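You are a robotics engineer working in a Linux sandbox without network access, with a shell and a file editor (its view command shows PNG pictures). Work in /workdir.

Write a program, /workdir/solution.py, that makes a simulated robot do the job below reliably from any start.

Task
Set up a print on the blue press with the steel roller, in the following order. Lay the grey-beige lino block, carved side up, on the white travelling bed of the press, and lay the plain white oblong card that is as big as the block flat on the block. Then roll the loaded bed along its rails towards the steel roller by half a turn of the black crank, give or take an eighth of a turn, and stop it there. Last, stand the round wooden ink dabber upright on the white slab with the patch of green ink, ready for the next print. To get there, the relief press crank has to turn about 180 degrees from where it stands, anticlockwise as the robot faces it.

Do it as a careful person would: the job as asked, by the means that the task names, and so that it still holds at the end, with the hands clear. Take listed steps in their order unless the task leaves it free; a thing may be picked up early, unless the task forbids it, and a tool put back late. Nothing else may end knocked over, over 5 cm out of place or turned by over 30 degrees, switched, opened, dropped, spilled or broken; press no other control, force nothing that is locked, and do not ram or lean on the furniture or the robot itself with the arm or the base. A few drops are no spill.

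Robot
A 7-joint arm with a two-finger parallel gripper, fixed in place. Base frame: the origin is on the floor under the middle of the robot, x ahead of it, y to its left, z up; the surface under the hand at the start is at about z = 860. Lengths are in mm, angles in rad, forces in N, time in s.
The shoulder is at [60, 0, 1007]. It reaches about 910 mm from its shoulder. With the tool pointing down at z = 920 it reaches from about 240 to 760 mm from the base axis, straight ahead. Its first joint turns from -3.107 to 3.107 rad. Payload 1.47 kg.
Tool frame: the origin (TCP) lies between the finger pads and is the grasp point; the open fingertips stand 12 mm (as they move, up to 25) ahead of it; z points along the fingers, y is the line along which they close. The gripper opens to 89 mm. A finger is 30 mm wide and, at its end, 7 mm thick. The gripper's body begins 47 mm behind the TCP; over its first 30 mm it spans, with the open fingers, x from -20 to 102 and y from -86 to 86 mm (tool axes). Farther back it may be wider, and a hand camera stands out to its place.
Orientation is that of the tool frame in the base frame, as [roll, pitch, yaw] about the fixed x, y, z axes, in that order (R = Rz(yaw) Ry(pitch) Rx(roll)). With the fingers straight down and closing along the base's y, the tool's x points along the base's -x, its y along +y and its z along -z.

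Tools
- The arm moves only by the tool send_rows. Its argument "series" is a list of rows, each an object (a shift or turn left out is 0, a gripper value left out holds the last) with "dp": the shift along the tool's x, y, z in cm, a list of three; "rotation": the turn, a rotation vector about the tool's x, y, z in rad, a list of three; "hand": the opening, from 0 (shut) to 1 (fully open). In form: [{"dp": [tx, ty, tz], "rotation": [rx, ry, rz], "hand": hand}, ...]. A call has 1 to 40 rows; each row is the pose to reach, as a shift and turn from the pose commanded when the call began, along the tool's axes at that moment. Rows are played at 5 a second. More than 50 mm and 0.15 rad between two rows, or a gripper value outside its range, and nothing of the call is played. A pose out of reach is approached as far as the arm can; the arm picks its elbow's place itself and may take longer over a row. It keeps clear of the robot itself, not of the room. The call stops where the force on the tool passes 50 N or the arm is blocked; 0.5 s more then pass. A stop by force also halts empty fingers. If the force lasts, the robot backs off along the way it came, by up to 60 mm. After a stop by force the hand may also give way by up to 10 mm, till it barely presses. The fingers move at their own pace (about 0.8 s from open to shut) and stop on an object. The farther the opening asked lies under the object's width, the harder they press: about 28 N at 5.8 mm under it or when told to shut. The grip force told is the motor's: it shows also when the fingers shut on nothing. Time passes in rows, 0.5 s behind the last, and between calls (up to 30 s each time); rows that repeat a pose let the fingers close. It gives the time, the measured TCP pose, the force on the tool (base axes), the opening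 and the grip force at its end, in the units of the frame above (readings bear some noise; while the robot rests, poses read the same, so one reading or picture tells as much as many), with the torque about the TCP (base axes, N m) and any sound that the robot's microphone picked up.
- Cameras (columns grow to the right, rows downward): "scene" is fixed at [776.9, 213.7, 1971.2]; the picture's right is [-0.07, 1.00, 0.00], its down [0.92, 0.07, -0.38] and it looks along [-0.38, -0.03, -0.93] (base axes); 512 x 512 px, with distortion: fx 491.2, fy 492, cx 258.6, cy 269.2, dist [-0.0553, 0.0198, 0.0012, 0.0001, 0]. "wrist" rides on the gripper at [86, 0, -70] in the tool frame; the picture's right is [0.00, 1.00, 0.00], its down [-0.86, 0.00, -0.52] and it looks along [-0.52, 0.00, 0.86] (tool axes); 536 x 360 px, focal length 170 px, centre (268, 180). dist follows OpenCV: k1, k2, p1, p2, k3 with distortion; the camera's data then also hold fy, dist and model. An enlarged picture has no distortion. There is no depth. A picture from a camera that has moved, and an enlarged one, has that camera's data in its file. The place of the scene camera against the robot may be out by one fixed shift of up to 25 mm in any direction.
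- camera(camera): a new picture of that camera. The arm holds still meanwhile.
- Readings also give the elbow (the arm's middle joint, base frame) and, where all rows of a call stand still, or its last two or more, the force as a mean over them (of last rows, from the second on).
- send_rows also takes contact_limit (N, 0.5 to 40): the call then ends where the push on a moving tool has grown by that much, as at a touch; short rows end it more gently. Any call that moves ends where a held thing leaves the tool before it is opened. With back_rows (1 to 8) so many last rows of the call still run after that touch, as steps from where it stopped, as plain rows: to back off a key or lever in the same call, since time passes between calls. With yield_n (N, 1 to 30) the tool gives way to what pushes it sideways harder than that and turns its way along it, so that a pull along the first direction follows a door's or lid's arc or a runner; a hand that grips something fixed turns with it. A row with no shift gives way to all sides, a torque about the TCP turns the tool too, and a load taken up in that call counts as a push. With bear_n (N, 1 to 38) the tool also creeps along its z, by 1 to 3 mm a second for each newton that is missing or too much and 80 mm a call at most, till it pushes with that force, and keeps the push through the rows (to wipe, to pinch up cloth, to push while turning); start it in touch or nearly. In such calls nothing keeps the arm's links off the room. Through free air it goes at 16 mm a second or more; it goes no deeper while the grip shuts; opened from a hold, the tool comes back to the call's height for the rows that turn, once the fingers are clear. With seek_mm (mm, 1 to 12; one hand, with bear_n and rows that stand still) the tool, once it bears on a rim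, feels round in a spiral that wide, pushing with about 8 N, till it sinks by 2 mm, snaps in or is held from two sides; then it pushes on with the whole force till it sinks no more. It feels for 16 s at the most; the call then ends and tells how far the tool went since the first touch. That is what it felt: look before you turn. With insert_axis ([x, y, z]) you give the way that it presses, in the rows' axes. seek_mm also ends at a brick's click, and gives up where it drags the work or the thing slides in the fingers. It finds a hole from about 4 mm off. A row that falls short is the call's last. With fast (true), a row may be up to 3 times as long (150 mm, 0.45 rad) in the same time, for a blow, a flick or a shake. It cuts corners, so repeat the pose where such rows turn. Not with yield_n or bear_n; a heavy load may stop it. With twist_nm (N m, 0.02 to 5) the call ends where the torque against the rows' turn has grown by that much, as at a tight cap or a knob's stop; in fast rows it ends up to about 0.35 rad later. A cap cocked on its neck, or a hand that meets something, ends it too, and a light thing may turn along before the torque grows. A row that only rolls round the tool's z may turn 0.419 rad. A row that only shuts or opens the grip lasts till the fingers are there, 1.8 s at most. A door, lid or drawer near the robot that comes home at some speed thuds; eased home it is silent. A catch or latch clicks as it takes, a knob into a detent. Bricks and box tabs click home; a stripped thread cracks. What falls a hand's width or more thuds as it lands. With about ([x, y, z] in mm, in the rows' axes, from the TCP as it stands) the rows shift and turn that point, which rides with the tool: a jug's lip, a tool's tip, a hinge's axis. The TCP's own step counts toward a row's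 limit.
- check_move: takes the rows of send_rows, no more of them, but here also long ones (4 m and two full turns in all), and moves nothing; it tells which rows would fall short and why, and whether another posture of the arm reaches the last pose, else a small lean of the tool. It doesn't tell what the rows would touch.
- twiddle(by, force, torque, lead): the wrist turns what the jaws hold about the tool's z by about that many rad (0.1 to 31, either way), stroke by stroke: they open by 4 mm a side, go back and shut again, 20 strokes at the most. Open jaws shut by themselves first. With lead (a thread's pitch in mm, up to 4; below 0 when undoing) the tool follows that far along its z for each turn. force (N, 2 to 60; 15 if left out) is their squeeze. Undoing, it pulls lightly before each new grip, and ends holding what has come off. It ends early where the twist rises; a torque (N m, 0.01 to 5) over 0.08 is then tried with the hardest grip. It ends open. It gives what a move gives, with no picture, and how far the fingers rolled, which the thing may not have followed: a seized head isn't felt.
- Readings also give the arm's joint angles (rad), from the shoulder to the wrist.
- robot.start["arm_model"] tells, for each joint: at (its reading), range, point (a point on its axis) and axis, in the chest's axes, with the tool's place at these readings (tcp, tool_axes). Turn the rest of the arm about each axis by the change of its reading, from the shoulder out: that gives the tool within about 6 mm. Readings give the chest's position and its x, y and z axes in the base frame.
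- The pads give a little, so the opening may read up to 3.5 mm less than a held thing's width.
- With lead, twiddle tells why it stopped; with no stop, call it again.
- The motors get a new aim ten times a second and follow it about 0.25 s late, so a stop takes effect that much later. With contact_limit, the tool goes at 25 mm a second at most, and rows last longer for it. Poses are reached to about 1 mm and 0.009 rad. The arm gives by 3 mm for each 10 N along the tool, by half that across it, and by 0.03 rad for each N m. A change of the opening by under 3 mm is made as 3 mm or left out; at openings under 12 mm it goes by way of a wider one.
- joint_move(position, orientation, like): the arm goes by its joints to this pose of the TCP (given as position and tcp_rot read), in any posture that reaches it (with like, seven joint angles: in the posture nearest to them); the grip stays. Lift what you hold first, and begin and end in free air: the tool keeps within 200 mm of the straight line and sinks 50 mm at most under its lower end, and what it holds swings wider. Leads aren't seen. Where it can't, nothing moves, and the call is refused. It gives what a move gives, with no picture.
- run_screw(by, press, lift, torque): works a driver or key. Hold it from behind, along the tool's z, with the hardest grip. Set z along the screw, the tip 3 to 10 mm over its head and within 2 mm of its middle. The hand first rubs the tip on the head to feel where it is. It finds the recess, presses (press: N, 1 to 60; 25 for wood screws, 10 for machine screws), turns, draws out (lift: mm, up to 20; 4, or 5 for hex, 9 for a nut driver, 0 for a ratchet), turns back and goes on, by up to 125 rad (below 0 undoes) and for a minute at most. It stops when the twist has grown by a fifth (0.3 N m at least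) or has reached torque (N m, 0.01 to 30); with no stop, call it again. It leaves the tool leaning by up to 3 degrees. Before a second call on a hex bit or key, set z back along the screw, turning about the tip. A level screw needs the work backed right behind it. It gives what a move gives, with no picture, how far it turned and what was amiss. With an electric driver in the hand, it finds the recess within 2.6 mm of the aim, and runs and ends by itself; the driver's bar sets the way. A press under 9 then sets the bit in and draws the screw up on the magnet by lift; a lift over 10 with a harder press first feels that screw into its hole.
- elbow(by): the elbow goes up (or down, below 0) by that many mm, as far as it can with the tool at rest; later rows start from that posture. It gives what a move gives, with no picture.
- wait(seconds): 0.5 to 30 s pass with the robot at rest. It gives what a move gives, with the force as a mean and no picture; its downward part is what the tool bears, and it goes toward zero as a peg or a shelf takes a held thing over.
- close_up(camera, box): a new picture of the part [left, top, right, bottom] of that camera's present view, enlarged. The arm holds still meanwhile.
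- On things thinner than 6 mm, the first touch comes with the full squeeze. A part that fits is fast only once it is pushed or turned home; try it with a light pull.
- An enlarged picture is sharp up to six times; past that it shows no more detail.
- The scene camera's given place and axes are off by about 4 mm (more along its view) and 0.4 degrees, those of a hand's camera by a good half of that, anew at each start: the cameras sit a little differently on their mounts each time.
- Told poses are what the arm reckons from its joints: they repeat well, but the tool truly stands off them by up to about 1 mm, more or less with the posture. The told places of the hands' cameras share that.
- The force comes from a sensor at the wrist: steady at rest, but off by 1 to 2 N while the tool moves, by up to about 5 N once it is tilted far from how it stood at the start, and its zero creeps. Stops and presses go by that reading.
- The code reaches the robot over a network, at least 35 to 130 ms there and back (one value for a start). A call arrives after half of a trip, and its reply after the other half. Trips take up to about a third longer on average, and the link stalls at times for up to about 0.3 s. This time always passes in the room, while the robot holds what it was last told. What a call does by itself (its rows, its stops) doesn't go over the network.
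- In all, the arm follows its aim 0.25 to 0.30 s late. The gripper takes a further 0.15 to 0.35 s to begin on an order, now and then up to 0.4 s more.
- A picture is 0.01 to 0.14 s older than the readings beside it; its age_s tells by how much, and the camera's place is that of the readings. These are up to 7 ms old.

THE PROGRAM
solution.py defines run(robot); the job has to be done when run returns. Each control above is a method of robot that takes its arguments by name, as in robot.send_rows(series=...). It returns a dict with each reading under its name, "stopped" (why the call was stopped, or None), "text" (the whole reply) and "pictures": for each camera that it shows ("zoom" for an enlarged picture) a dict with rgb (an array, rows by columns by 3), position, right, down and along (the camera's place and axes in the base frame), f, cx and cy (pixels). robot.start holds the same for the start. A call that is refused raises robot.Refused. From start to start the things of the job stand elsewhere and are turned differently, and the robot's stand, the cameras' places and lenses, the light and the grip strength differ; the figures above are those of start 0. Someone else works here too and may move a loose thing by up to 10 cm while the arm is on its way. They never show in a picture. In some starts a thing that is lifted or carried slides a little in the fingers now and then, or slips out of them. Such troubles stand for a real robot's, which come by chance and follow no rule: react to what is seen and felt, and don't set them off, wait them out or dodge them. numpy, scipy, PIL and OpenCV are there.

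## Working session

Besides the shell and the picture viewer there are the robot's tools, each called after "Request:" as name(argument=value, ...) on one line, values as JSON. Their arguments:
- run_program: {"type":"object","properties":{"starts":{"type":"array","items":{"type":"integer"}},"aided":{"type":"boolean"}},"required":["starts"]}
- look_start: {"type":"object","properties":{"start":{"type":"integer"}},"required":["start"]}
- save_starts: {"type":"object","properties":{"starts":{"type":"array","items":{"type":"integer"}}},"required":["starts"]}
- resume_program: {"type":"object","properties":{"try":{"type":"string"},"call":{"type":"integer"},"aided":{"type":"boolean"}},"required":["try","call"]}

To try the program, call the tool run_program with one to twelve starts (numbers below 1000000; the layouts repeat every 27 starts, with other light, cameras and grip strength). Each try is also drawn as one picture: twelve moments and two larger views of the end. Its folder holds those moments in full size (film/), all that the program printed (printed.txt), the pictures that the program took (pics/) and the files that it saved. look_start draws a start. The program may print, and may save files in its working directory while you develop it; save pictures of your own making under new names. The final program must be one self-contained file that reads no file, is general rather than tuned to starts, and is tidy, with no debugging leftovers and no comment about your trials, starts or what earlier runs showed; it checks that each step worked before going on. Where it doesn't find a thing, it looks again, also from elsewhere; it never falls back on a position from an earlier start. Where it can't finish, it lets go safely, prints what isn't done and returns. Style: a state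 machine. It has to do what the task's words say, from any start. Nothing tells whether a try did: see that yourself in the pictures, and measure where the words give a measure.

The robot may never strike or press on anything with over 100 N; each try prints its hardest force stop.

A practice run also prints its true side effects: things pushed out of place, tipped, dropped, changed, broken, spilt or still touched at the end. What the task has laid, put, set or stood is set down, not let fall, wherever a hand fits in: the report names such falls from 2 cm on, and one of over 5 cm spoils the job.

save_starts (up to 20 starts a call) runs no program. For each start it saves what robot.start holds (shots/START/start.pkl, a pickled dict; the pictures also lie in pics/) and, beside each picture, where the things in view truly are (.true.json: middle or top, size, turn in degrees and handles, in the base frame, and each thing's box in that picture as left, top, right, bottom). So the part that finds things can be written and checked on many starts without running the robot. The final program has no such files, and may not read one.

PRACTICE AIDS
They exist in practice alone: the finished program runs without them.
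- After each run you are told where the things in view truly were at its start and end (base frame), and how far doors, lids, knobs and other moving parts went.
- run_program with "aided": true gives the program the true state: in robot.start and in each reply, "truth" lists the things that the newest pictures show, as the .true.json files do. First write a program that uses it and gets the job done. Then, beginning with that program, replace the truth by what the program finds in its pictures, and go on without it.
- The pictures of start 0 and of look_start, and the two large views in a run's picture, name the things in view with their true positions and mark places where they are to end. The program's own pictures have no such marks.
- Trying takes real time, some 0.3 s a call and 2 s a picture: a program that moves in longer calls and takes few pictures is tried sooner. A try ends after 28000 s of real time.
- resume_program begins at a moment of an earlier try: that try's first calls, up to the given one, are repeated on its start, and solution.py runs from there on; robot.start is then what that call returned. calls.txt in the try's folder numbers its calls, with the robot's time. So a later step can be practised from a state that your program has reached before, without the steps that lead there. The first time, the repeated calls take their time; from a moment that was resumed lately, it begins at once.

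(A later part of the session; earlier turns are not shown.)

```bash
cd /workdir && sed -n 1,330p src/e_job.py
```

```text
# ---------------------------------------------------------------- the job

STEPS = ("the block is not laid on the bed", "the card is not laid on the block",
         "the crank is not turned by half a turn", "the dabber does not stand on the slab")
MOST_VISITS = {"slide_sheet": 16, "pry_sheet": 4, "clear_card": 4, "part_sheets": 6, "lay_sheet": 9, "square_sheet": 7,
               "turn_crank": 6, "move_dabber": 6, "right_dabber": 6, "recover": 8}
BLOCK_SHIFT = -5.0            # the block lies a little left of the bed's middle, to stay short of the roller
CARD_SHORT = 1.5              # the card is laid this much short, so that any error is on the near side
PRY_Y = -101.0                # a fingertip fits on the press's foot here, in front of the rail
PRY_DRIFT = np.array([0.72, -0.2, -0.0045])      # how a sheet's pose changes for each mm that it is pried along x
GRIP_HEIGHT = 72.0            # on the dabber, over its foot
WAIST = 45.0                  # a fallen dabber is taken this far from its foot's middle


class Job:
    """A state machine: each state is a method that gives the next one, and the last gives None."""

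    def __init__(self, robot):
        self.robot, self.arm = robot, Arm(robot)
        self.step = 0                    # index into STEPS
        self.visits = Counter()
        self.places = {}                 # name: (x, y, yaw) as last seen
        self.levels = {}                 # name: height of what the thing rests on
        self.doubts = {}                 # name: the pose at which it last seemed to have moved
        self.pushes = []                 # from where, and on which side, a sheet has been pushed
        self.edges = []                  # measurements of the y of the bench's front
        self.carved_side_up = True
        self.crank = self.crank_start = self.bed_x = self.chart = self.dabber_home = self.fallen_tilt = None

    def run(self):
        state = self.find_press
        try:
            while state:
                self.visits[self.step, state.__name__] += 1
                if self.visits[self.step, state.__name__] > MOST_VISITS.get(state.__name__, np.inf):
                    raise GiveUp("too many tries")
                try:
                    state = state()
                except (Trouble, self.robot.Refused, ValueError, cv2.error) as trouble:
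                    print(f"{state.__name__}: {trouble}")
                    state = self.recover
        except GiveUp as reason:
            try:
                self.let_go()
            except (Trouble, self.robot.Refused) as trouble:
                print(f"The hand could not be drawn back: {trouble}")
            print(f"Not finished ({reason}): " + "; ".join(STEPS[self.step:]) + ".")

    # ---- what is known of the room

    @property
    def edge(self):
        return float(np.median(self.edges)) if self.edges else -420.0

    @property
    def sheet(self):
        return ("block", "card")[self.step]

    def loose_boxes(self, *without):
        shapes = {"block": [(SHEET_HALF, THICKNESS["block"])], "card": [(SHEET_HALF, THICKNESS["card"])],
                  "slab": [(SLAB_HALF, SLAB_THICKNESS)], "dabber": [((22, 22), 25.0), ((13, 13), DABBER_HEIGHT + 1)],
                  "fallen dabber": [((14, 23), 46.0), ((85, 13), 30.0)]}
        return [standing(pose, half, self.levels[name], height) for name, pose in self.places.items()
                if name not in without for half, height in shapes[name]]

    def fixed_boxes(self):
        angles = np.arange(0, 2 * np.pi, 0.5) if self.crank is None else [self.crank]
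        return furniture(self.edge) + [one for angle in angles for one in crank_boxes(angle)]

    def boxes(self, *without):
        return [bench(self.edge)] + self.fixed_boxes() + self.loose_boxes(*without)

    def block_is_on_card(self, margin):
        """Whether the block lies over the card, if that were wider all round by the margin."""
        block = self.places["block"]
        under = placed(grid((-60, 61, -45, 46), 5.0, -25.0), at_height(block, BENCH_Z), yawed(block[2]))
        return clearance(self.loose_boxes("block", "dabber", "slab"), under).min() < margin

    def approach(self, paths, costs, purpose, boxes=None):
        """Rises, and goes to the start of the best of the paths; gives its index."""
        self.rise()
        index = self.arm.approach(boxes or self.boxes(), paths, costs)
        if index is None:
            raise Trouble(f"no way for the arm to {purpose}")
        return index

    def rise(self):
        """Takes the hand up to travelling height by the roomiest way."""
        here = self.arm.here
        if here.p[2] > TRAVEL_Z - 30 and here.p[1] < -180:
            return
        paths = [[here] * 4 + [self.arm.overhead(here)]]
        for back, front, up in product((0.0, 40.0), (0.0, 60.0, 130.0), (12.0, 70.0)):
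            first = shifted(here, 12 * UP - back * here.R[:, 2])
            second = shifted(first, (0, -min(front, max(first.p[1] + 340, 0)), 0))
            paths.append([here, first, second, shifted(second, up * UP), self.arm.overhead(second)])
        p, R, gap = subdivide(paths, 15.0, 0.15)
        crowding = (np.maximum(25 - hand_room(self.boxes(), p, R, gap), 0) ** 2).sum(1)
        detour = np.linalg.norm(np.diff(p, axis=1), axis=2).sum(1)
        strain = self.arm.model.follow([], np.tile(self.arm.posture, (len(paths), 1)), p[:, 3:], R[:, 3:])
        self.arm.move(paths[np.argmin(crowding + detour + 100 * np.minimum(strain, 20))][1:], slack=30.0)

    # ---- the states that take stock

    def find_press(self):
        """Finds the press roughly, from afar, and makes its frame the working one."""
        arm = self.arm
        for turn in (-0.7, -0.7, 0.0):
            views = [View(self.robot.camera(camera="scene")["pictures"]["scene"], arm, from_wrist=False), self.view()]
            pose, match = spot_press(views, around(arm.model.shoulder, 1000), 12.0, rad(np.arange(0, 360, 5)))
            if match > 0.4:
                arm.move_frame(pose)
                return self.measure_press
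            posture = arm.posture + turn * np.eye(7)[0]
            _, _, tcp, tool = arm.model.chain(posture[None])
            arm.swing(Way(tcp[0], tool[0], arm.gap), posture)
        raise GiveUp("the press is nowhere to be seen")

    def measure_press(self):
        """Views the press from three sides, to set the working frame exactly and to true up the hand's camera."""
        views = [self.look(np.array([x, y, BED_Z]), turn, distance) for x, y, turn, distance in
                 ((0, -140, 0.0, 330.0), (-150, -60, 1.6, 290.0), (-180, -60, -1.6, 290.0))]
        pose, error, support = fit_press(views, spot_press(views, around((0, 0), 60), 3.0, rad(np.arange(-8, 9)))[0])
        if support < 0.65:
            raise Trouble("the press can't be made out")
        self.arm.move_frame(pose)
        self.arm.camera_error += error
        self.locate_crank()
        self.crank_start = self.crank
        return self.survey_bench

    def survey_bench(self):
        """Finds the bench's edge and all that lies on the bench."""
        for x, turn in ((30, 0.0), (-100, 0.6), (150, -0.6)):
            view = self.look(np.array([x, -250.0, BENCH_Z]), turn, 400.0)
            edge = spot_bench_edge(view, self.wood(view), (BENCH_LEFT + 30, 400), (-480, -260))
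            if edge is not None:
                break
        else:
            raise GiveUp("the bench's edge can't be made out")
        self.edges.append(edge)
        self.notice(view)
        for name in LOOKS:
            if (name not in self.places or name == "dabber") and not self.locate_on_bench(name):
                raise GiveUp(f"the {name} is nowhere to be seen")
        self.dabber_home = self.places["dabber"]
        return self.find_sheet

    # ---- the states of a sheet

    def find_sheet(self):
        name = self.sheet
        self.locate_sheet(name)
        if self.levels[name] > BENCH_Z:
            return self.check_sheet
        if name == "block" and self.block_is_on_card(margin=-2.5):
            return self.part_sheets
        over_edge = any(Pinch.is_possible(self.places[name], self.edge, side) for side in (1, -1))
        return self.lay_sheet if over_edge else self.slide_sheet

    def push_paths(self, planner, push):
        """The hand's paths for a push, in every stance and with several ways in and out, and their costs."""
        side, bend, length = push
        track, paths, costs = push_track(planner.start, side, bend, length, 9), [], []
        for stance in STANCES:
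            cost = planner.stance_cost(stance, track, side, bend)
            stroke = [Way(p, R, stance.gap) for p, R in zip(*stance.poses(planner.name, track, side, bend))]
            off = shifted(stroke[-1], 3 * UP - 5 * heading(track[-1, 2] + side * QUARTER))
            first, midway, last = (shifted(way, 12 * UP) for way in (stroke[0], stroke[5], off))
            from_above = [[way, way, shifted(way, 15 * UP - 35 * way.R[:, 2])] for way in (first, last)]
            from_front = [[way, way, shifted(way, (0, min(-310 - way.p[1], 0), 0))] for way in (first, last)]
            ways_in = (from_above[0], from_front[0], [first, midway, from_front[1][2]])
            for (k, way_in), (m, way_out) in product(enumerate(ways_in), enumerate((from_above[1], from_front[1]))):
                paths.append([*way_in[::-1], *stroke, off, *way_out])
                costs.append(cost + 0.1 * (k + m))
        return paths, costs

    def planner(self, name, *without):
        self.chart = self.chart or EdgeChart(self.arm, [bench(self.edge)] + self.fixed_boxes(), self.edge,
                                             np.array([self.bed_x + BLOCK_SHIFT, 0.0, BED_Z]))
        return SlidePlanner(name, self.places[name], self.fixed_boxes(), self.loose_boxes(name, *without),
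                            self.edge, self.chart)

    def try_push(self, planner, pushes):
        """Makes the first of the pushes for which the arm has a way; tells whether there was one."""
        name, arm = planner.name, self.arm
        in_vain = Counter(side for place, side in self.pushes if apart(place, planner.start) < 5)
        self.rise()
        for push in sorted(pushes, key=lambda push: in_vain[push[0]] // 2)[:25]:
            paths, costs = self.push_paths(planner, push)
            index = arm.approach(self.boxes(name), paths, costs)
            if index is not None:
                break
        else:
            return False
        self.pushes.append((planner.start, push[0]))
        way_in, stroke, way_out = paths[index][:3], paths[index][3:-4], paths[index][-4:]
        arm.move(way_in[1:])
        free_force = arm.reply["ft_force"][2]
        landed = arm.feel_down(stroke[0].p[2], 5.0, 3.0) and arm.here.p[2] < stroke[0].p[2] + 3.5
        if self.has_moved(name) or not landed:
            arm.move(way_in[::-1])
            return True
        arm.scrape(stroke, free_force)
        self.places[name] = slid(self.places[name], *push)
        arm.move(way_out)
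        return True

    def slide_sheet(self):
        """Makes the first push of a plan that brings the sheet over the bench's edge."""
        planner = self.planner(self.sheet)
        if self.try_push(planner, planner.plan()):
            return self.find_sheet
        if apart(self.places["dabber"], planner.start) < 130 and self.visits[self.step, "move_dabber"] < 2:
            return self.move_dabber
        if len(self.span_on_foot()):
            return self.pry_sheet
        if self.sheet == "block" and self.planner("block", "card").plan():
            return self.clear_card
        raise Trouble(f"no push brings the {self.sheet} to the bench's edge")

    def span_on_foot(self):
        """The places along the front rail where a fingertip on the press's foot would meet the sheet."""
        line = grid((-330, 330, PRY_Y, PRY_Y + 1), 1.0, BENCH_Z)[0]
        return line[clearance([standing(self.places[self.sheet], SHEET_HALF, BENCH_Z, 20.0)], line) < 4]

    def pry_sheet(self):
        """Turns a sheet off the press's foot: a fingertip runs along the rail and pushes its far corner."""
        name, span, paths, costs = self.sheet, self.span_on_foot(), [], []
        for sense, length in product((1, -1), (40.0, 65.0, 95.0, 130.0)):
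            course, ahead = QUARTER - sense * QUARTER, np.array([sense, 0.0, 0.0])
            sweep = self.places[name] + np.outer(np.linspace(0, length, 8), PRY_DRIFT * (sense, 1, sense))
            room = clearance(self.loose_boxes(name), outline(sweep, SHEET_HALF, BENCH_Z - 25)).min(1)
            cost = (shortfall(room.min(), 30.0, min(room[0] - 2, 15.0)) - length / 30
                    + shortfall(sweep[-1, 0] - BENCH_LEFT, 130.0, 70.0))
            for lean, facing in product(rad([33, 37, 41, 46]), (0, np.pi)):
                R = leaning(QUARTER, lean) @ leaning(course, -rad(12)) @ upright(course + facing)
                touch = Way(at_height(span[::sense][0], FOOT_Z) + pushing_offset(R, 0.0, ahead, 0.5), R, 0.0)
                stroke = [shifted(touch, along * ahead) for along in (-RUN_UP, length)]
                paths.append([shifted(stroke[0], (0, -30, 45)), *stroke, shifted(stroke[-1], (-5 * sense, -30, 45))])
                costs.append(cost + lean)
        _, *stroke, away = paths[self.approach(paths, costs, f"pry the {name} off the press", self.boxes(name))]
        self.arm.wipe(stroke)
        self.arm.move([away], slack=15.0)
        return self.find_sheet

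    def clear_card(self):
        """Pushes the card out of the block's way."""
        planner = self.planner("card")
        if not self.try_push(planner, planner.plan_aside(self.places["block"][0])):
            raise Trouble("the card is in the block's way")
        self.locate_sheet("card")
        return self.find_sheet

    def part_sheets(self):
        """Gets the block off the card: the fingers spread, one bearing on the card and one against the block."""
        arm, block, card = self.arm, self.places["block"], self.places["card"]
        others, paths, costs = self.fixed_boxes() + self.loose_boxes("block", "card"), [], []
        gaps = np.linspace(0.0, 72.0, 19)
        for side, offset, share, facing in product(range(4), np.arange(-0.8, 0.9, 0.2), (0.0, 0.5, 1.0), (1, -1)):
            course = block[2] + side * QUARTER
            out = heading(course)
            spot = (at_height(block, BENCH_Z + THICKNESS["card"]) + (SHEET_HALF[side % 2] + 20) * out
                    + offset * SHEET_HALF[1 - side % 2] * heading(course + QUARTER))
            ends = np.array([block - (1 - share) * gaps[-1] * out, card + share * gaps[-1] * out])
            hold = -clearance([standing(card, SHEET_HALF, BENCH_Z, 1.0)], spot - 25 * UP)
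            inset = min(spot[1] + share * gaps[-1] * out[1], *ends[:, 1], *(ends[:, 0] - BENCH_LEFT + self.edge))
            ways = []
            for gap in gaps:
                R = leaning(course, -2.5 / (gap + 12)) @ upright(course - facing * QUARTER)
                ways.append(Way(spot + share * gap * out - R @ (0, -facing * (gap / 2 + 6), tip_length(gap)), R, gap))
            paths.append([shifted(ways[0], 40 * UP), *ways, shifted(ways[-1], 40 * UP)])
            costs.append(shortfall(hold, 12.0, 1.0) + shortfall(inset - self.edge, 50.0, 15.0) + abs(offset) + share
                         + shortfall(clearance(others, outline(ends, SHEET_HALF, BENCH_Z - 25)).min(), 20.0, -3.0)
                         + (block - card) @ out / 30)
        _, *stroke, away = paths[self.approach(paths, costs, "part block and card", self.boxes("block", "card"))]
        arm.wipe(stroke, extra_force=5.0)
        arm.move([away])
        return self.find_sheet

    def sheet_target(self):
        """Where the sheet belongs, and the height of what it lies on there."""
        if self.sheet == "block":
            return np.array([self.bed_x + BLOCK_SHIFT, 0.0, 0.0]), BED_Z
        x, y, yaw = self.places["block"]
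        return np.array([x, y, wrap(yaw, np.pi)]), BED_Z + THICKNESS["block"]

    def lay_sheet(self):
        """Pinches the sheet at the bench's edge, carries it to the bed and lays it down."""
        name, arm = self.sheet, self.arm
        pose, (target, level), boxes = self.places[name], self.sheet_target(), self.boxes(name)
        end_course = target[2] + QUARTER
        end = at_height(target, level) - CARD_SHORT * (name == "card") * heading(end_course)
        rolls = (0.0,) if name == "card" or self.carved_side_up else (np.pi, -np.pi)
        transfers, costs = [], []
        for side, lane, rise, dip, roll in product((1, -1), (-270.0, -215.0), (22.0, 118.0), (LAY_DIP, rad(65)), rolls):
            if Pinch.is_possible(pose, self.edge, side):
                transfer = Transfer(name, pose, self.edge, end, end_course, side, lane, BENCH_Z + rise, dip, roll)
                transfers.append(transfer)
                costs.append(2 * shortfall(transfer.sheet_room(boxes), 20.0, 6.0) + rise / 100 + 0.5 * (dip > LAY_DIP))
        self.rise()
        index = arm.approach(boxes, [transfer.path for transfer in transfers], costs)
        if index is None:
            if self.chart:
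                self.chart.failures.append(pose)
            return self.slide_sheet
        pinch, down, lift, carry = (getattr(transfers[index], part) for part in ("pinch", "down", "lift", "carry"))
        arm.move(down[1:])
        if self.has_moved(name):
            arm.move(down[::-1])
            return self.find_sheet
        arm.move(lift, step=8.0)
        arm.grip(0.0)
        if not arm.holding:
            arm.move(lift[-3::-1], step=10.0)
            arm.move(down[::-1])
            return self.find_sheet
        del self.places[name]
        arm.move(carry, step=25.0)
        self.put_sheet_down(pinch, end, end_course)
        self.places[name], self.levels[name] = target, level
        return self.find_sheet

    def put_sheet_down(self, pinch, middle, course):
        """Feels for the support with the sheet's far edge, then lowers the near edge and draws the fingers out."""
        arm = self.arm
        if not arm.holding:
            raise Trouble("the sheet is no longer in the fingers")
        expected = pinch.held(middle, course, LAY_DIP).p[2]
        if not arm.feel_down(expected, 12.0, 1.5):
```

```bash
cd /workdir && sed -n 330,600p src/e_job.py; cat src/f_look.py
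```

```text
        if not arm.feel_down(expected, 12.0, 1.5):
            raise Trouble("the sheet found no support")
        early = arm.here.p[2] - expected
        pinch.depth = np.clip(pinch.depth - early / np.sin(LAY_DIP), 3.0, 42.0)
        touch = pinch.held(middle, course, LAY_DIP)
        arm.move([shifted(arm.here, 4 * UP), shifted(touch, 4 * UP), shifted(touch, 0.5 * UP)], step=8.0)
        arm.move(pinch.let_down(middle, course), step=6.0)

    def misfit(self):
        """For the side where the sheet stands farthest over its place: how far, the way to push, and where."""
        target, _ = self.sheet_target()
        corners = (outline(self.places[self.sheet], SHEET_HALF, 0.0)[:4] - at_height(target, 0))
        worst = []
        for side in range(4):
            course = target[2] + side * QUARTER
            over, left = -corners @ heading(course) - SHEET_HALF[side % 2], corners @ heading(course + QUARTER)
            a, b = np.argsort(-over)[:2]
            turn = (over[a] - over[b]) / (left[a] - left[b])
            room = SHEET_HALF[1 - side % 2] - 18
            lever = np.clip(1500 * turn / max((over[a] + over[b]) / 2, 1.0), -room, room)
            spot = (at_height(target, BED_Z) - SHEET_HALF[side % 2] * heading(course)
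                    + ((left[a] + left[b]) / 2 + lever) * heading(course + QUARTER))
            worst.append((over[a], course, spot))
        return max(worst, key=lambda entry: entry[0])

    def check_sheet(self):
        if not self.carved_side_up:
            raise GiveUp("the block lies face down on the bed")
        squared = self.visits[self.step, "square_sheet"]
        if self.misfit()[0] > {"block": 14.0, "card": 5.0}[self.sheet] + max(0, 2.5 * (squared - 2)):
            return self.square_sheet
        self.step += 1
        return self.find_sheet if self.step == 1 else self.find_crank

    def square_sheet(self):
        """Pushes the side that stands over back to where it belongs, with shut fingers."""
        arm, (over, course, spot) = self.arm, self.misfit()
        ahead = heading(course)
        # A finger that hangs over the card's edge pinches it on to the block; one that leans far back rides up on it.
        hands = [(leaning(course + QUARTER, aside) @ leaning(course, CHAMFER * (k % 2) - overhang)
                  @ upright(course + k * QUARTER), 1.5 * abs(aside) + 4 * overhang)
                 for aside, overhang, k in product(rad([0, -18, 18, -32, 32]), rad([-4, 5, 15, 25, 35]), range(4))
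                 if k % 2 == 0 or overhang > rad(10)]
        paths = []
        for R, _ in hands:
            end = Way(spot + 1.5 * UP + pushing_offset(R, 0.0, ahead, 5.0) + ahead, R, 0.0)
            start = shifted(end, -(over + 1 + RUN_UP) * ahead)
            above = shifted(start, 40 * UP)
            paths.append([above, start, end, shifted(end, -6 * ahead), above])
        index = self.approach(paths, [cost for _, cost in hands], f"square the {self.sheet}", self.boxes(self.sheet))
        above, start, end, off, _ = paths[index]
        arm.move([shifted(start, 14 * UP)])
        in_front = -BED_HALF[1] - (spot - (over + RUN_UP) * ahead)[1]
        if in_front > RUN_UP and ahead[1] > 0.5:       # what hangs over the bed's front is taken from lower down
            stroke = [shifted(start, -min(in_front / 2.7, 12.0) * UP), shifted(start, in_front / ahead[1] * ahead), end]
        else:
            touched = arm.feel_down(start.p[2] - 1.5, 4.0, 3.0)
            rise = (arm.here.p - start.p)[2]
            if touched and rise > 2.5:
                raise Trouble("the fingers came down on something")
            stroke = [shifted(way, (1.5 + rise) * touched * UP) for way in (start, end)]
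        arm.move(stroke, step=0.9)      # a brisk push tips the card up
        arm.move([shifted(stroke[-1], off.p - end.p), above], step=10.0)
        return self.find_sheet

    # ---- the crank

    def find_crank(self):
        self.locate_crank()
        if abs(self.crank - self.crank_start - np.pi) > rad(15):
            return self.turn_crank
        self.step += 1
        return self.find_dabber

    def turn_crank(self):
        """Takes the handle between the fingers and leads it round its circle."""
        arm, goal = self.arm, self.crank_start + np.pi
        circle = handle_point(np.linspace(self.crank, goal, 31), HANDLE_Y[0] + 20)
        hands = [(upright(-QUARTER, -rad(lean)), lean / 100) for lean in (20, 30, 40)]
        hands += [(upright(QUARTER, rad(lean)), lean / 100) for lean in (50, 60, 68)]
        paths = []
        for R, _ in hands:
            ways = [Way(point - 6 * R[:, 2], R, 2 * HANDLE_RADIUS) for point in circle]
            first, last = ways[0]._replace(gap=56.0), ways[-1]._replace(gap=44.0)
            before, after = shifted(first, -65 * R[:, 2]), shifted(last, -45 * R[:, 2] - (0, 35, 0))
            clear = shifted(after, (0, -30, 60))
            paths.append([before, first, *ways, last, after, clear])
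        boxes = [bench(self.edge), box((-14, 14), (-126, -112), (CRANK_Z - 14, CRANK_Z + 14))]
        index = self.approach(paths, [cost for _, cost in hands], "turn the crank",
                              boxes + furniture(self.edge) + self.loose_boxes())
        _, first, *ways, last, after, clear = paths[index]
        arm.move([first], step=15.0)
        arm.grip(2 * HANDLE_RADIUS - 4)
        for arc in (ways[1:11], ways[11:21], ways[21:]):
            in_hand = arm.reply["finger_gap"] > arm.gap + 1.2
            if not in_hand or arm.try_move([way._replace(gap=arm.gap) for way in arc], step=12.0, slack=20.0):
                break
        arm.grip(last.gap)
        arm.move([shifted(arm.here, after.p - last.p), shifted(arm.here, clear.p - last.p)], slack=25.0)
        return self.find_crank

    # ---- the dabber

    def find_dabber(self):
        self.locate_dabber()
        if "fallen dabber" in self.places:
            return self.right_dabber
        if self.step < 3:
            return self.find_sheet
        if self.levels["dabber"] > BENCH_Z and apart(self.places["dabber"], self.places["slab"]) < 20:
            self.step += 1
            return self.finish
        return self.move_dabber

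    def free_spot(self, name, wanted):
        """A place on the bench with the wanted room round it, near the thing and with a free way there."""
        source = at_height(self.places[name], BENCH_Z)
        spots = grid((BENCH_LEFT + 55, 300, self.edge + 55, -200), 15.0, BENCH_Z).reshape(-1, 3)
        room = clearance(self.loose_boxes(name), np.linspace(source, spots, 20) - 25 * UP)
        blocked = room.min(0) < np.minimum(room[0], 35.0) - 2
        merit = np.minimum(room[-1], wanted) - np.linalg.norm(spots - source, axis=1) / 3
        return spots[np.where(blocked, -np.inf, merit).argmax()]

    def dabber_track(self, target):
        """The places of the TCP as it carries the dabber: low over the bench, then up and over the slab's rim."""
        source = at_height(self.places["dabber"], self.levels["dabber"] + GRIP_HEIGHT)
        goal = target + GRIP_HEIGHT * UP
        low, high = source[2] + 7, goal[2] + (26 if target[2] > BENCH_Z else 7)
        corner = source if apart(source, goal) < 170 else np.array([source[0], min(source[1], -225.0), 0.0])
        near = goal + (corner - goal) * 125.0 / max(apart(corner, goal), 125.0)
        return [source, *(at_height(point, low) for point in (source, corner, near)),
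                at_height(near, high), at_height(goal, high), goal]

    def move_dabber(self):
        """Takes the dabber by its handle and stands it on the ink or, before its turn, out of the sheets' way."""
        arm, ink = self.arm, at_height(self.places["slab"], BENCH_Z + SLAB_THICKNESS)
        target = ink if self.step == 3 else self.free_spot("dabber", 140.0)
        track = self.dabber_track(target)
        outward = np.arctan2(*(track[-1] - arm.model.shoulder)[1::-1])
        self.rise()
        for lean in rad([12, 28, 42, 55]):
            paths, costs = [], []
            for facing, start, turn in product((0, np.pi), rad(np.arange(-30, 181, 35)), (0, -0.5, 0.5)):
                first, last = (upright(course + facing, lean * np.cos(facing)) for course in (start, outward + turn))
                ways = [Way(*way) for way in zip(track, [first] * 3 + [last] * 4, [60.0] + [0.0] * 5 + [60.0])]
                before, after = (shifted(way, -55 * way.R[:, 2] + 30 * UP) for way in (ways[0], ways[-1]))
                paths.append([before, *ways, after])
                costs.append(0.3 * abs(start - outward - turn) + 0.3 * abs(turn) + 0.1 * facing)
            index = arm.approach(self.boxes("dabber"), paths, costs)
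            if index is not None:
                break
        else:
            raise Trouble("no way for the arm to move the dabber")
        before, take, *carry, over, put, after = paths[index]
        if self.has_moved("dabber"):
            return self.find_dabber
        arm.move([take], step=15.0)
        arm.grip(0.0)
        if not arm.holding:
            arm.move([take, before])
            return self.find_dabber
        del self.places["dabber"]
        arm.move(carry, step=25.0)
        if self.has_moved("slab"):
            raise Trouble("the slab has been moved")
        return self.stand_dabber(over, put, after, target)

    def stand_dabber(self, over, put, after, target):
        """Feels for the support with the foot of the held dabber, and lets go."""
        arm = self.arm
        arm.move([over], step=25.0)
        if not arm.holding or not arm.feel_down(put.p[2], 22.0, 3.0):
            raise Trouble("the dabber didn't come down where it should")
        arm.move([shifted(arm.here, 0.8 * UP)])
        arm.grip(put.gap)
        self.places["dabber"], self.levels["dabber"] = at_height(target, 0), target[2]
        arm.move([shifted(arm.here, after.p - put.p)], step=20.0)
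        return self.find_dabber

    def righting_path(self, target, end_course, end_tilt, lean, facing):
        """Pinches the fallen dabber by its waist and swings it about the foot, which moves low to the target.

        The fingers meet the dabber's axis at the angle `lean`."""
        pose, tilt = self.places["fallen dabber"], self.fallen_tilt
        courses, tilts = pose[2] + np.linspace(0.0, wrap(end_course - pose[2]), 5), np.linspace(tilt, end_tilt, 5)
        tools = [leaning(course, -tilt) @ upright(course + facing, lean * np.cos(facing))
                 for course, tilt in zip(courses, tilts)]
        tips = fingertips(20.0) @ tools[0].T
        pad = tips[np.abs(tips[:, 2] - tips[:, 2].min() - 13) < 1].mean(0)
        hold = tools[0].T @ (WAIST * leaning(pose[2], -tilt) @ UP - pad)       # from the foot's middle to the TCP
        heights = np.interp(tilts, (0.0, LEANING_TILT, LYING_TILT), (Dabber.FOOT_Z, 17.5, DABBER_RADIUS + 1))
        middles = np.linspace(at_height(pose, BENCH_Z), target, 5) + np.outer(heights, UP)
        low = [Way(middle + R @ hold, R, 0.0) for middle, R in zip(middles, tools)]
        take, put = low[0]._replace(gap=50.0), low[-1]._replace(gap=60.0)
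        before, after = (shifted(way, 50 * UP - back * way.R[:, 2]) for way, back in ((take, 30), (put, 55)))
        return [before, shifted(take, 30 * UP), take, *(shifted(way, 16 * UP) for way in low), put, after]

    def right_dabber(self):
        """Stands the fallen dabber up at a free spot near by; where the arm can't, it first lays it more handily."""
        arm, name = self.arm, "fallen dabber"
        target = self.free_spot(name, 70.0)
        outward = np.arctan2(*(target - arm.model.shoulder)[1::-1])
        stand_up = product(outward + rad([0, -35, 35, -70, 70, -110, 110]), [0.0], rad([42, 55, 70, 85]), (0, np.pi))
        turn_round = product(rad([0, -30, -150, 180]), [self.fallen_tilt], rad([20, 80, 98, 118, 138]), (0, np.pi))
        self.rise()
        for options in map(list, (stand_up, turn_round)):
            paths = [self.righting_path(target, *option) for option in options]
            costs = [0.3 * abs(wrap(course - self.places[name][2])) + abs(lean - max(tilt, rad(60)))
                     for course, tilt, lean, _ in options]
            index = arm.approach(self.boxes(name), paths, costs)
            if index is not None:
                break
        else:
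            raise Trouble("no way for the arm to stand the dabber up")
        before, near, take, *raising, over, put, after = paths[index]
        arm.move([near], step=15.0)
        if arm.feel_down(take.p[2], 0.0, 3.0):
            arm.move([shifted(arm.here, 4 * UP)])
        arm.grip(0.0)
        if not arm.holding:
            arm.move([near, before])
            return self.find_dabber
        del self.places[name]
        arm.move(raising, step=12.0, turn=0.08)
        return self.stand_dabber(over, put, after, target)

    # ---- mishaps and the end

    def let_go(self):
        """Sets down whatever is in the fingers and draws the hand back."""
        arm = self.arm
        if arm.holding:
            arm.feel_down(BENCH_Z + 10, 0.0, 2.0)
        arm.grip(max(arm.gap, 44.0))
        if arm.here.p[2] < TRAVEL_Z - 60:
            arm.try_move([shifted(arm.here, -35 * arm.here.R[:, 2] + 10 * UP)], step=10.0)
        self.rise()

    def recover(self):
        self.let_go()
        if self.crank_start is None:
            return self.find_press
        if not self.visits[0, "find_sheet"]:
            return self.survey_bench
        if "dabber" not in self.places:
            return self.find_dabber
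        return (self.find_sheet, self.find_sheet, self.find_crank, self.find_dabber, self.finish)[self.step]

    def finish(self):
        self.rise()
        print("Done: the block and the card lie on the bed, the crank is turned and the dabber stands on the ink.")
        return None

    # ---- looking

    def look(self, point, turn=0.0, distance=290.0):
        """A view of the point from above; `turn` picks the way that the camera faces."""
        paths, costs = [], []
        for yaw, lean, extra in product(rad([0, -30, 30, -60, 60, -100, 100]), rad([13, 30, 48]), (0.0, 60.0)):
            R = upright(QUARTER + turn + yaw, lean)
            paths.append([Way(point - R @ ((distance + extra) * SIGHT + CAMERA), R, FULL_GAP)])
            costs.append(1.5 * abs(yaw) + 1.5 * lean + extra / 200)
        self.approach(paths, costs, "look")
        return self.view()

    def view(self):
        return View(self.robot.camera(camera="wrist")["pictures"]["wrist"], self.arm)

    def close_view(self, view, point, reach):
        """An enlarged picture of what lies within `reach` of the point in the view just taken."""
        pixels = view.pixels(point + reach * heading(np.arange(8) * np.pi / 4))
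        corners = np.clip([pixels.min(0), pixels.max(0)], 0, view.image.shape[1::-1])
        reply = self.robot.close_up(camera="wrist", box=corners.round().astype(int).ravel().tolist())
        return View(reply["pictures"]["zoom"], self.arm)

    def wood(self, view):
        return view.surface((BENCH_LEFT + 10, 430, -350, -125), BENCH_Z)

    def sight(self, view, name, leniency=0.0):
        """The best sighting of the thing on the bench, or None."""
        right, room = (385.0, 14.0) if name == "dabber" else (420.0, 0.0)
        zone = (BENCH_LEFT + 12, right, self.edge - 20, -40)
        sightings = LOOKS[name].sightings(view, zone, BENCH_Z, self.wood(view))
        taken = furniture(self.edge)
        if name != "slab" and "slab" in self.places:
            taken.append(standing(self.places["slab"], SLAB_HALF, BENCH_Z, SLAB_THICKNESS))
        return likeliest((one for one in sightings if clearance(taken, at_height(one.pose, BENCH_Z)) > room), leniency)

    def notice(self, view):
        """Notes the things that the view shows on the bench and that belong there still; gives their names."""
        names = set()
        for name in LOOKS:
            sighting = self.levels.get(name, BENCH_Z) == BENCH_Z and self.sight(view, name)
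            if not sighting or apart(sighting.pose, view.eye) > 1.3 * (view.eye[2] - BENCH_Z):
                continue
            if name == "dabber" and name in self.places and apart(sighting.pose, self.places[name]) < 22:
                continue            # a passing glance at it is less exact than the look that found it
            self.places[name], self.levels[name] = sighting.pose, BENCH_Z
            names.add(name)
            if name == "block":
                self.carved_side_up = shows_carving(view, sighting.pose, BENCH_Z)
                view.hide(outline(sighting.pose, SHEET_HALF + 2, BENCH_Z + THICKNESS["block"]))
        if "block" in names and "card" not in names and self.block_is_on_card(margin=25.0):
            covered = LOOKS["card"].sightings(view, around(self.places["block"], 150), BENCH_Z, self.wood(view))
            self.places["card"] = max(covered, key=lambda one: one.match + one.support / 2).pose
        return names

    def locate_on_bench(self, name):
        """Looks at the thing from close by, and searches the bench if it has gone. Tells whether it was found."""
        # From right above, the dabber's handle hides its foot; and being small, it must show twice at one place.
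        aside, agreement = ((30, -70, 0), 12.0) if name == "dabber" else (0, 70.0)
        others = [(np.array([x, y, BENCH_Z]), turn)
                  for y, turn in ((-260, 0.0), (-170, -0.4), (-260, 0.9)) for x in (30, -240, 260)]
        self.levels[name], aimed = BENCH_Z, self.places.pop(name, None)
        for turn in (0.0, 0.5, -0.5) * 8:
            if aimed is not None:
                view = self.look(at_height(aimed, BENCH_Z) + aside, turn)
            elif others:
                view = self.look(*others.pop(0), distance=350.0)
            else:
                break
            if name not in self.notice(view):
                hunch = aimed is None and self.sight(view, name, leniency=0.25)
                aimed = hunch.pose if hunch else None
            elif aimed is None or apart(aimed, self.places[name]) > agreement:
                aimed = self.places.pop(name)
            else:
                self.measure_edge(view, self.places[name][0])
                return True
        return False

    def measure_edge(self, view, x):
        """Measures the bench's edge once more near x, if the camera stood well over the bench."""
        xs = max(x - 200, BENCH_LEFT + 15), x + 200
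        edge = spot_bench_edge(view, self.wood(view), xs, (self.edge - 25, self.edge + 25))
        if edge is not None and view.eye[1] > edge + 30:
            self.edges.append(edge)

    def locate_on_bed(self, name):
        """Looks for the block on the bed, or for the card on the block. Tells whether it is there."""
        middle = np.array([self.bed_x, 0.0, BED_Z])
        for turn in (0.0, 0.8):
            view = self.close_view(self.look(middle - (0, 25, 0), turn), middle, 135.0)
            white = bed_colour(view, self.bed_x - 112)
            if name == "card":
                stack = spot_stack(view, self.places["block"], self.bed_x, white)
                if stack:
                    self.places["card"], self.places["block"] = stack
                    self.levels["card"] = BED_Z + THICKNESS["block"]
                    return True
            else:
                sighting = likeliest(BLOCK_ON_BED.sightings(view, around(middle, 105), BED_Z, white))
                if sighting:
                    self.places["block"], self.levels["block"] = sighting.pose, BED_Z
                    self.carved_side_up = shows_carving(view, sighting.pose, BED_Z)
                    return True
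        return False

    def locate_sheet(self, name):
        searches = [self.locate_on_bench, self.locate_on_bed]
        if self.levels.get(name, BENCH_Z) > BENCH_Z:
            searches.reverse()
        if not any(search(name) for search in searches):
            raise GiveUp(f"the {name} is nowhere to be seen")

    def has_moved(self, name):
        """A last glance from where the hand is: whether the thing seems to have left its place."""
        view, pose, level = self.view(), self.places[name], self.levels[name]
        if name == "dabber":
            found, _, support, seen = max(LOOKS[name].sightings(view, around(pose, 6), level, self.wood(view)),
                                          key=lambda one: one.match)
        else:
            found, support, seen = LOOKS[name].fit(view, pose, level)
        confirmed = name in self.doubts and apart(self.doubts[name], pose) < 4
        if seen < 0.3 or confirmed or (support > 0.5 and apart(found, pose) < 6):
            return False
        self.doubts[name] = pose
        return True

    def locate_crank(self):
        """Notes where the bed and the crank that drives it stand."""
        for x, turn in ((-130, 0.0), (-170, 0.6), (-90, -0.6)):
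            view = self.look(np.array([x, -120.0, BED_Z]), turn, 310.0)
            bed_x = spot_bed(view)
            if bed_x is not None:
                self.bed_x, self.crank = bed_x, spot_crank(view, self.wood(view), (bed_x - BED_X) / BED_TRAVEL)
                return
        raise GiveUp("the bed can't be made out")

    def locate_on_slab(self):
        """Looks for the dabber standing on the slab. Tells whether it is there."""
        level = BENCH_Z + SLAB_THICKNESS
        slab = at_height(self.places["slab"], level)
        for aside, turn in (((-50, -60, 0), 0.0), ((-70, 10, 0), 0.6)):
            view = self.look(slab + aside, turn)
            sighting = likeliest(LOOKS["dabber"].sightings(view, around(slab, 65), level, self.wood(view)))
            if sighting:
                self.places["dabber"], self.levels["dabber"] = sighting.pose, level
                return True
        return False

    def locate_fallen(self, near, reach=35.0):
        """Looks from three sides for the dabber lying or leaning near a place. Tells whether it does."""
        views = [self.look(at_height(near, BENCH_Z) + aside) for aside in ((0, 0, 0), (-65, -30, 0), (65, -30, 0))]
        fallen = spot_fallen(views, around(near, reach), map(self.wood, views))
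        if fallen:
            (self.places["fallen dabber"], self.fallen_tilt), self.levels["fallen dabber"] = fallen, BENCH_Z
            self.places.pop("dabber", None)
        return bool(fallen)

    def locate_dabber(self):
        """Notes where the slab is, and where the dabber stands or has fallen."""
        self.places.pop("fallen dabber", None)
        if not self.locate_on_bench("slab"):
            raise GiveUp("the slab is nowhere to be seen")
        handled = self.visits[self.step, "move_dabber"]
        if handled and self.locate_on_slab() or self.locate_on_bench("dabber"):
            if handled or apart(self.places["dabber"], self.dabber_home) > 6:
                self.locate_fallen(self.places["dabber"])
            return
        for y, x in product((-290.0, -190.0), (30.0, -110.0, -250.0, 170.0, 310.0)):
            view = self.look(np.array([x, y, BENCH_Z]))
            lying = LYING_DABBER.sightings(view, (BENCH_LEFT + 12, 400, self.edge, -100), BENCH_Z, self.wood(view))
            hunch = likeliest(lying) or self.sight(view, "dabber", leniency=0.25)
            if hunch and self.locate_fallen(hunch.pose):
                return
        if not self.locate_fallen(self.places["slab"], reach=70.0):
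            raise GiveUp("the dabber is nowhere to be seen")


def run(robot):
    Job(robot).run()
```

```bash
cd /workdir && sed -n 262,275p src/d_vision.py; cat tmp/z_tip.py tmp/b1.py tmp/mktri.py tmp/t29.py tmp/off.py tmp/ed.py tmp/lg.sh; cp -r src tmp/src_v9b
```

```text
            offs.append(np.linalg.norm((points - eye - spread * (centre - eye))[..., :2], axis=-1) - radius * spread)
        return np.min(offs, 0)

    def weigh(self, points, eye=None, yaw=0.0):
        out = np.linalg.norm(points, axis=-1) - DABBER_RADIUS
        off = np.inf if eye is None else self.off_handle(points, eye, yaw)
        return balanced((out < -0.5) & (out > -12) & (off > 1), (out < 8) & ((out > 0.5) & (off > 1) | (off < -2)))

    def sightings(self, view, zone, level, surface):
        def best(zone, step, weigh, count):
            points = widened(zone, step, self.REACH, level + self.FOOT_Z)
            evidence = like_dark_wood(view.colours(points) - surface) * (points[..., 0] > BENCH_LEFT)
            return best_matches([(evidence, weigh)], zone, step, self.REACH, [0.0], count)


def true_dabber(j):
    t=j.robot.T.get('ink dabber'); a=j.arm
    return t and (a.axes.T@(np.array(t['centre'])-a.origin), t)
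def lay_down(j,rng,yaws=None,tilt=LYING_TILT):
    a=j.arm; src=at_height(j.places['dabber'],j.levels['dabber'])
    for k in range(400):
        p=np.array([rng.uniform(-320,300),rng.uniform(j.edge+30,-150),rng.uniform(-np.pi,np.pi) if yaws is None else rng.choice(yaws)+rng.uniform(-.3,.3)])
        pts=np.array([at_height(p,866)+d*heading(p[2]) for d in (0,40,75)])
        if clearance(furniture(j.edge),pts).min()<25 or clearance(j.loose_boxes('dabber'),pts-25*UP).min()<30 or pts[2,1]<j.edge+10 or pts[2,0]<BENCH_LEFT+10 or apart(p,src)>330 or abs(p[0])<70 and p[1]>-215: continue
        j.fallen_tilt=tilt; j.places['fallen dabber']=p; j.levels['fallen dabber']=BENCH_Z
        outward=np.arctan2(*(src-a.model.shoulder)[1::-1])
        paths=[j.righting_path(src,outward+x,0.,l,f)[::-1] for x,l,f in product(rad([0,-35,35,-70,70,-110,110]),rad([42,55,70,85]),(0,np.pi))]
        del j.places['fallen dabber']
        j.rise(); i=a.approach(j.boxes('dabber'),paths,np.zeros(len(paths)))
        if i is None: continue
        after,put,*mid,take,near,before=paths[i]
        a.move([put],step=15.); a.grip(0.); a.move(mid,step=15.); a.feel_down(take.p[2],1.,3.); a.grip(50.); a.move([near,before])
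        del j.places['dabber']; print('  LAID',p*(1,1,57.3)); return p
def turn_away(j,rng,p):
    a=j.arm
    if not j.locate_fallen(p): print('NOT FOUND'); return
    for k in range(60):
        t=np.array([p[0]+rng.uniform(-80,80),rng.uniform(-290,-235),BENCH_Z]); y=QUARTER+rng.uniform(-.4,.2)
        if t[0]<-310 or clearance(j.loose_boxes('fallen dabber'),np.array([t+d*heading(y) for d in (0,40,80)])-25*UP).min()<35: continue
        paths=[j.righting_path(t,y,LYING_TILT,l,f) for l,f in product(rad([98,118,138]),(0,np.pi))]
        j.rise(); i=a.approach(j.boxes('fallen dabber'),paths,np.zeros(6))
        if i is None: continue
        before,near,take,*mid,put,after=paths[i]; a.move([near,take],step=15.); a.grip(0.); a.move(mid,step=12.); a.feel_down(put.p[2],5.,3.); a.grip(60.); a.move([after])
        print('TURNED',t,np.degrees(y)); break
    del j.places['fallen dabber']

_fd=Arm.feel_down
def fd(self,e,b,f):
    if b==22.:
        self.robot.camera(camera='wrist'); print('   held tilt',self.robot.T['ink dabber']['tilt'])
    return _fd(self,e,b,f)
Arm.feel_down=fd
def go(j):
    rng=np.random.default_rng(int(abs(j.arm.origin[0])*10)+SEED)
    for k in range(3):
        p=lay_down(j,rng,YAWS,LEANING_TILT if k==1 else LYING_TILT); k==2 and turn_away(j,rng,p); j.step=3; j.visits.clear(); j.visits[0,'find_sheet']=1; j.visits[3,'move_dabber']=1
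        state=j.find_dabber
        for n in range(14):
            if state==j.finish: break
            j.visits[j.step,state.__name__]+=1
            try: state=state()
            except Trouble as t: print('TROUBLE',t); state=j.recover
        print('RESULT '+state.__name__,{k[1]:int(v) for k,v in j.visits.items()},true_dabber(j)[1]['tilt'])
def find_sheet(self): go(self)
Job.find_sheet=find_sheet
SEED=2; YAWS=None
exec(open('/workdir/tmp/off.py').read())
import glob,os
D=[]
for d in sorted(glob.glob('/workdir/runs/07[6-9]*')+glob.glob('/workdir/runs/08*')):
    run=os.path.basename(d)
    if not os.path.exists(d+'/views.pkl'): continue
    W=[(i,w) for i,w in enumerate(views(run)) if 'locate_fallen' in w['calls'] and w['calls'][0]=='view']
    for k in range(0,len(W)-2,3):
        w=W[k][1]; T=w['truth'].get('ink dabber')
        if T: D.append((run,W[k][0],[x[1] for x in W[k:k+3]],w['axes'].T@(np.array(T['centre'])-w['origin']),T['tilt']))
pickle.dump(D,open('/workdir/tmp/tri.pkl','wb')); print(len(D),Counter(d[4] for d in D))
exec(open('/workdir/tmp/off.py').read())
D=pickle.load(open('/workdir/tmp/tri.pkl','rb')); tiles=[]
for run,i,W,m,tilt in D:
    if run.endswith('5025') and (tilt==98 and m[0]<0 and len(tiles)<3 or tilt==31 and len(tiles) in (3,)) or run.endswith('5025') and tilt==31 and m[2]>910:
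        for w in W:
            v=mkview(w); wood=Job.wood(None,v)
            print(i,tilt,m,v.eye-m,['%s %.2f %.2f %.1f'%(s.pose*(1,1,57.3),*s[1:]) for s in LYING_DABBER.sightings(v,around(m,70),860,wood)][:2])
            g=grid(around(m,75),.85,879)[::-1]; px=np.nan_to_num(v.pixels(g),nan=-9).astype(np.float32)
            tiles.append(cv2.remap(w['pic']['rgb'],px,None,cv2.INTER_CUBIC)[:176,:176])
cv2.imwrite('/workdir/tmp/o.png',np.hstack(tiles)[...,::-1])
import sys,pickle; sys.path.insert(0,'/workdir/tmp')
import numpy as np
exec(''.join(open(f'/workdir/src/{f}.py').read() for f in ['a_head','b_arm','c_slide','d_vision','e_job','f_look']))
np.set_printoptions(precision=1,suppress=True,linewidth=200)
class R0:
    class Refused(Exception): pass
def job(run,i=-1):
    n=int(run.split('start')[1])%27
    r=R0(); r.start=pickle.load(open(f'/workdir/shots/{n}/start.pkl','rb'))
    v=pickle.load(open(f'/workdir/runs/{run}/views.pkl','rb'))[i]
    j=Job(r); j.arm.set_frame(v['origin'],v['axes']); j.places=dict(v['places']); j.levels={k:BENCH_Z for k in LOOKS}; j.edges=[v['edge']]; j.crank=j.crank_start=0.; j.bed_x=BED_X; j.step=v['step']
    return j
class FakeArm:
    def __init__(s,v): s.axes,s.origin,s.camera_error=v['axes'],v['origin'],v['error']; s.here=Way(*v['here']); s.reply={'finger_gap':v['gap']}
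def views(run): return pickle.load(open(f'/workdir/runs/{run}/views.pkl','rb'))
def mkview(v): return View(v['pic'],FakeArm(v))
def sub(f,a,b,n=1):
    s=open(f).read(); assert s.count(a)>=1,(f,a); open(f,'w').write(s.replace(a,b) if n==0 else s.replace(a,b,n))
def between(f,a,b,new):
    s=open(f).read(); i=s.index(a); k=s.index(b,i) if b else len(s); open(f,'w').write(s[:i]+new+s[k:])
A,B,C,D,E,F,Z=['/workdir/src/'+f+'.py' for f in 'a_head b_arm c_slide d_vision e_job f_look z_aided'.split()]
#!/bin/bash
for d in /workdir/runs/$1*; do echo == $(basename $d); sed -n '/LAID/,$p' $d/log.txt | grep -v "approach [0-9]\|swing\|bench True\|grip [56]0\|find_dabber (" | cut -c1-130; done
```

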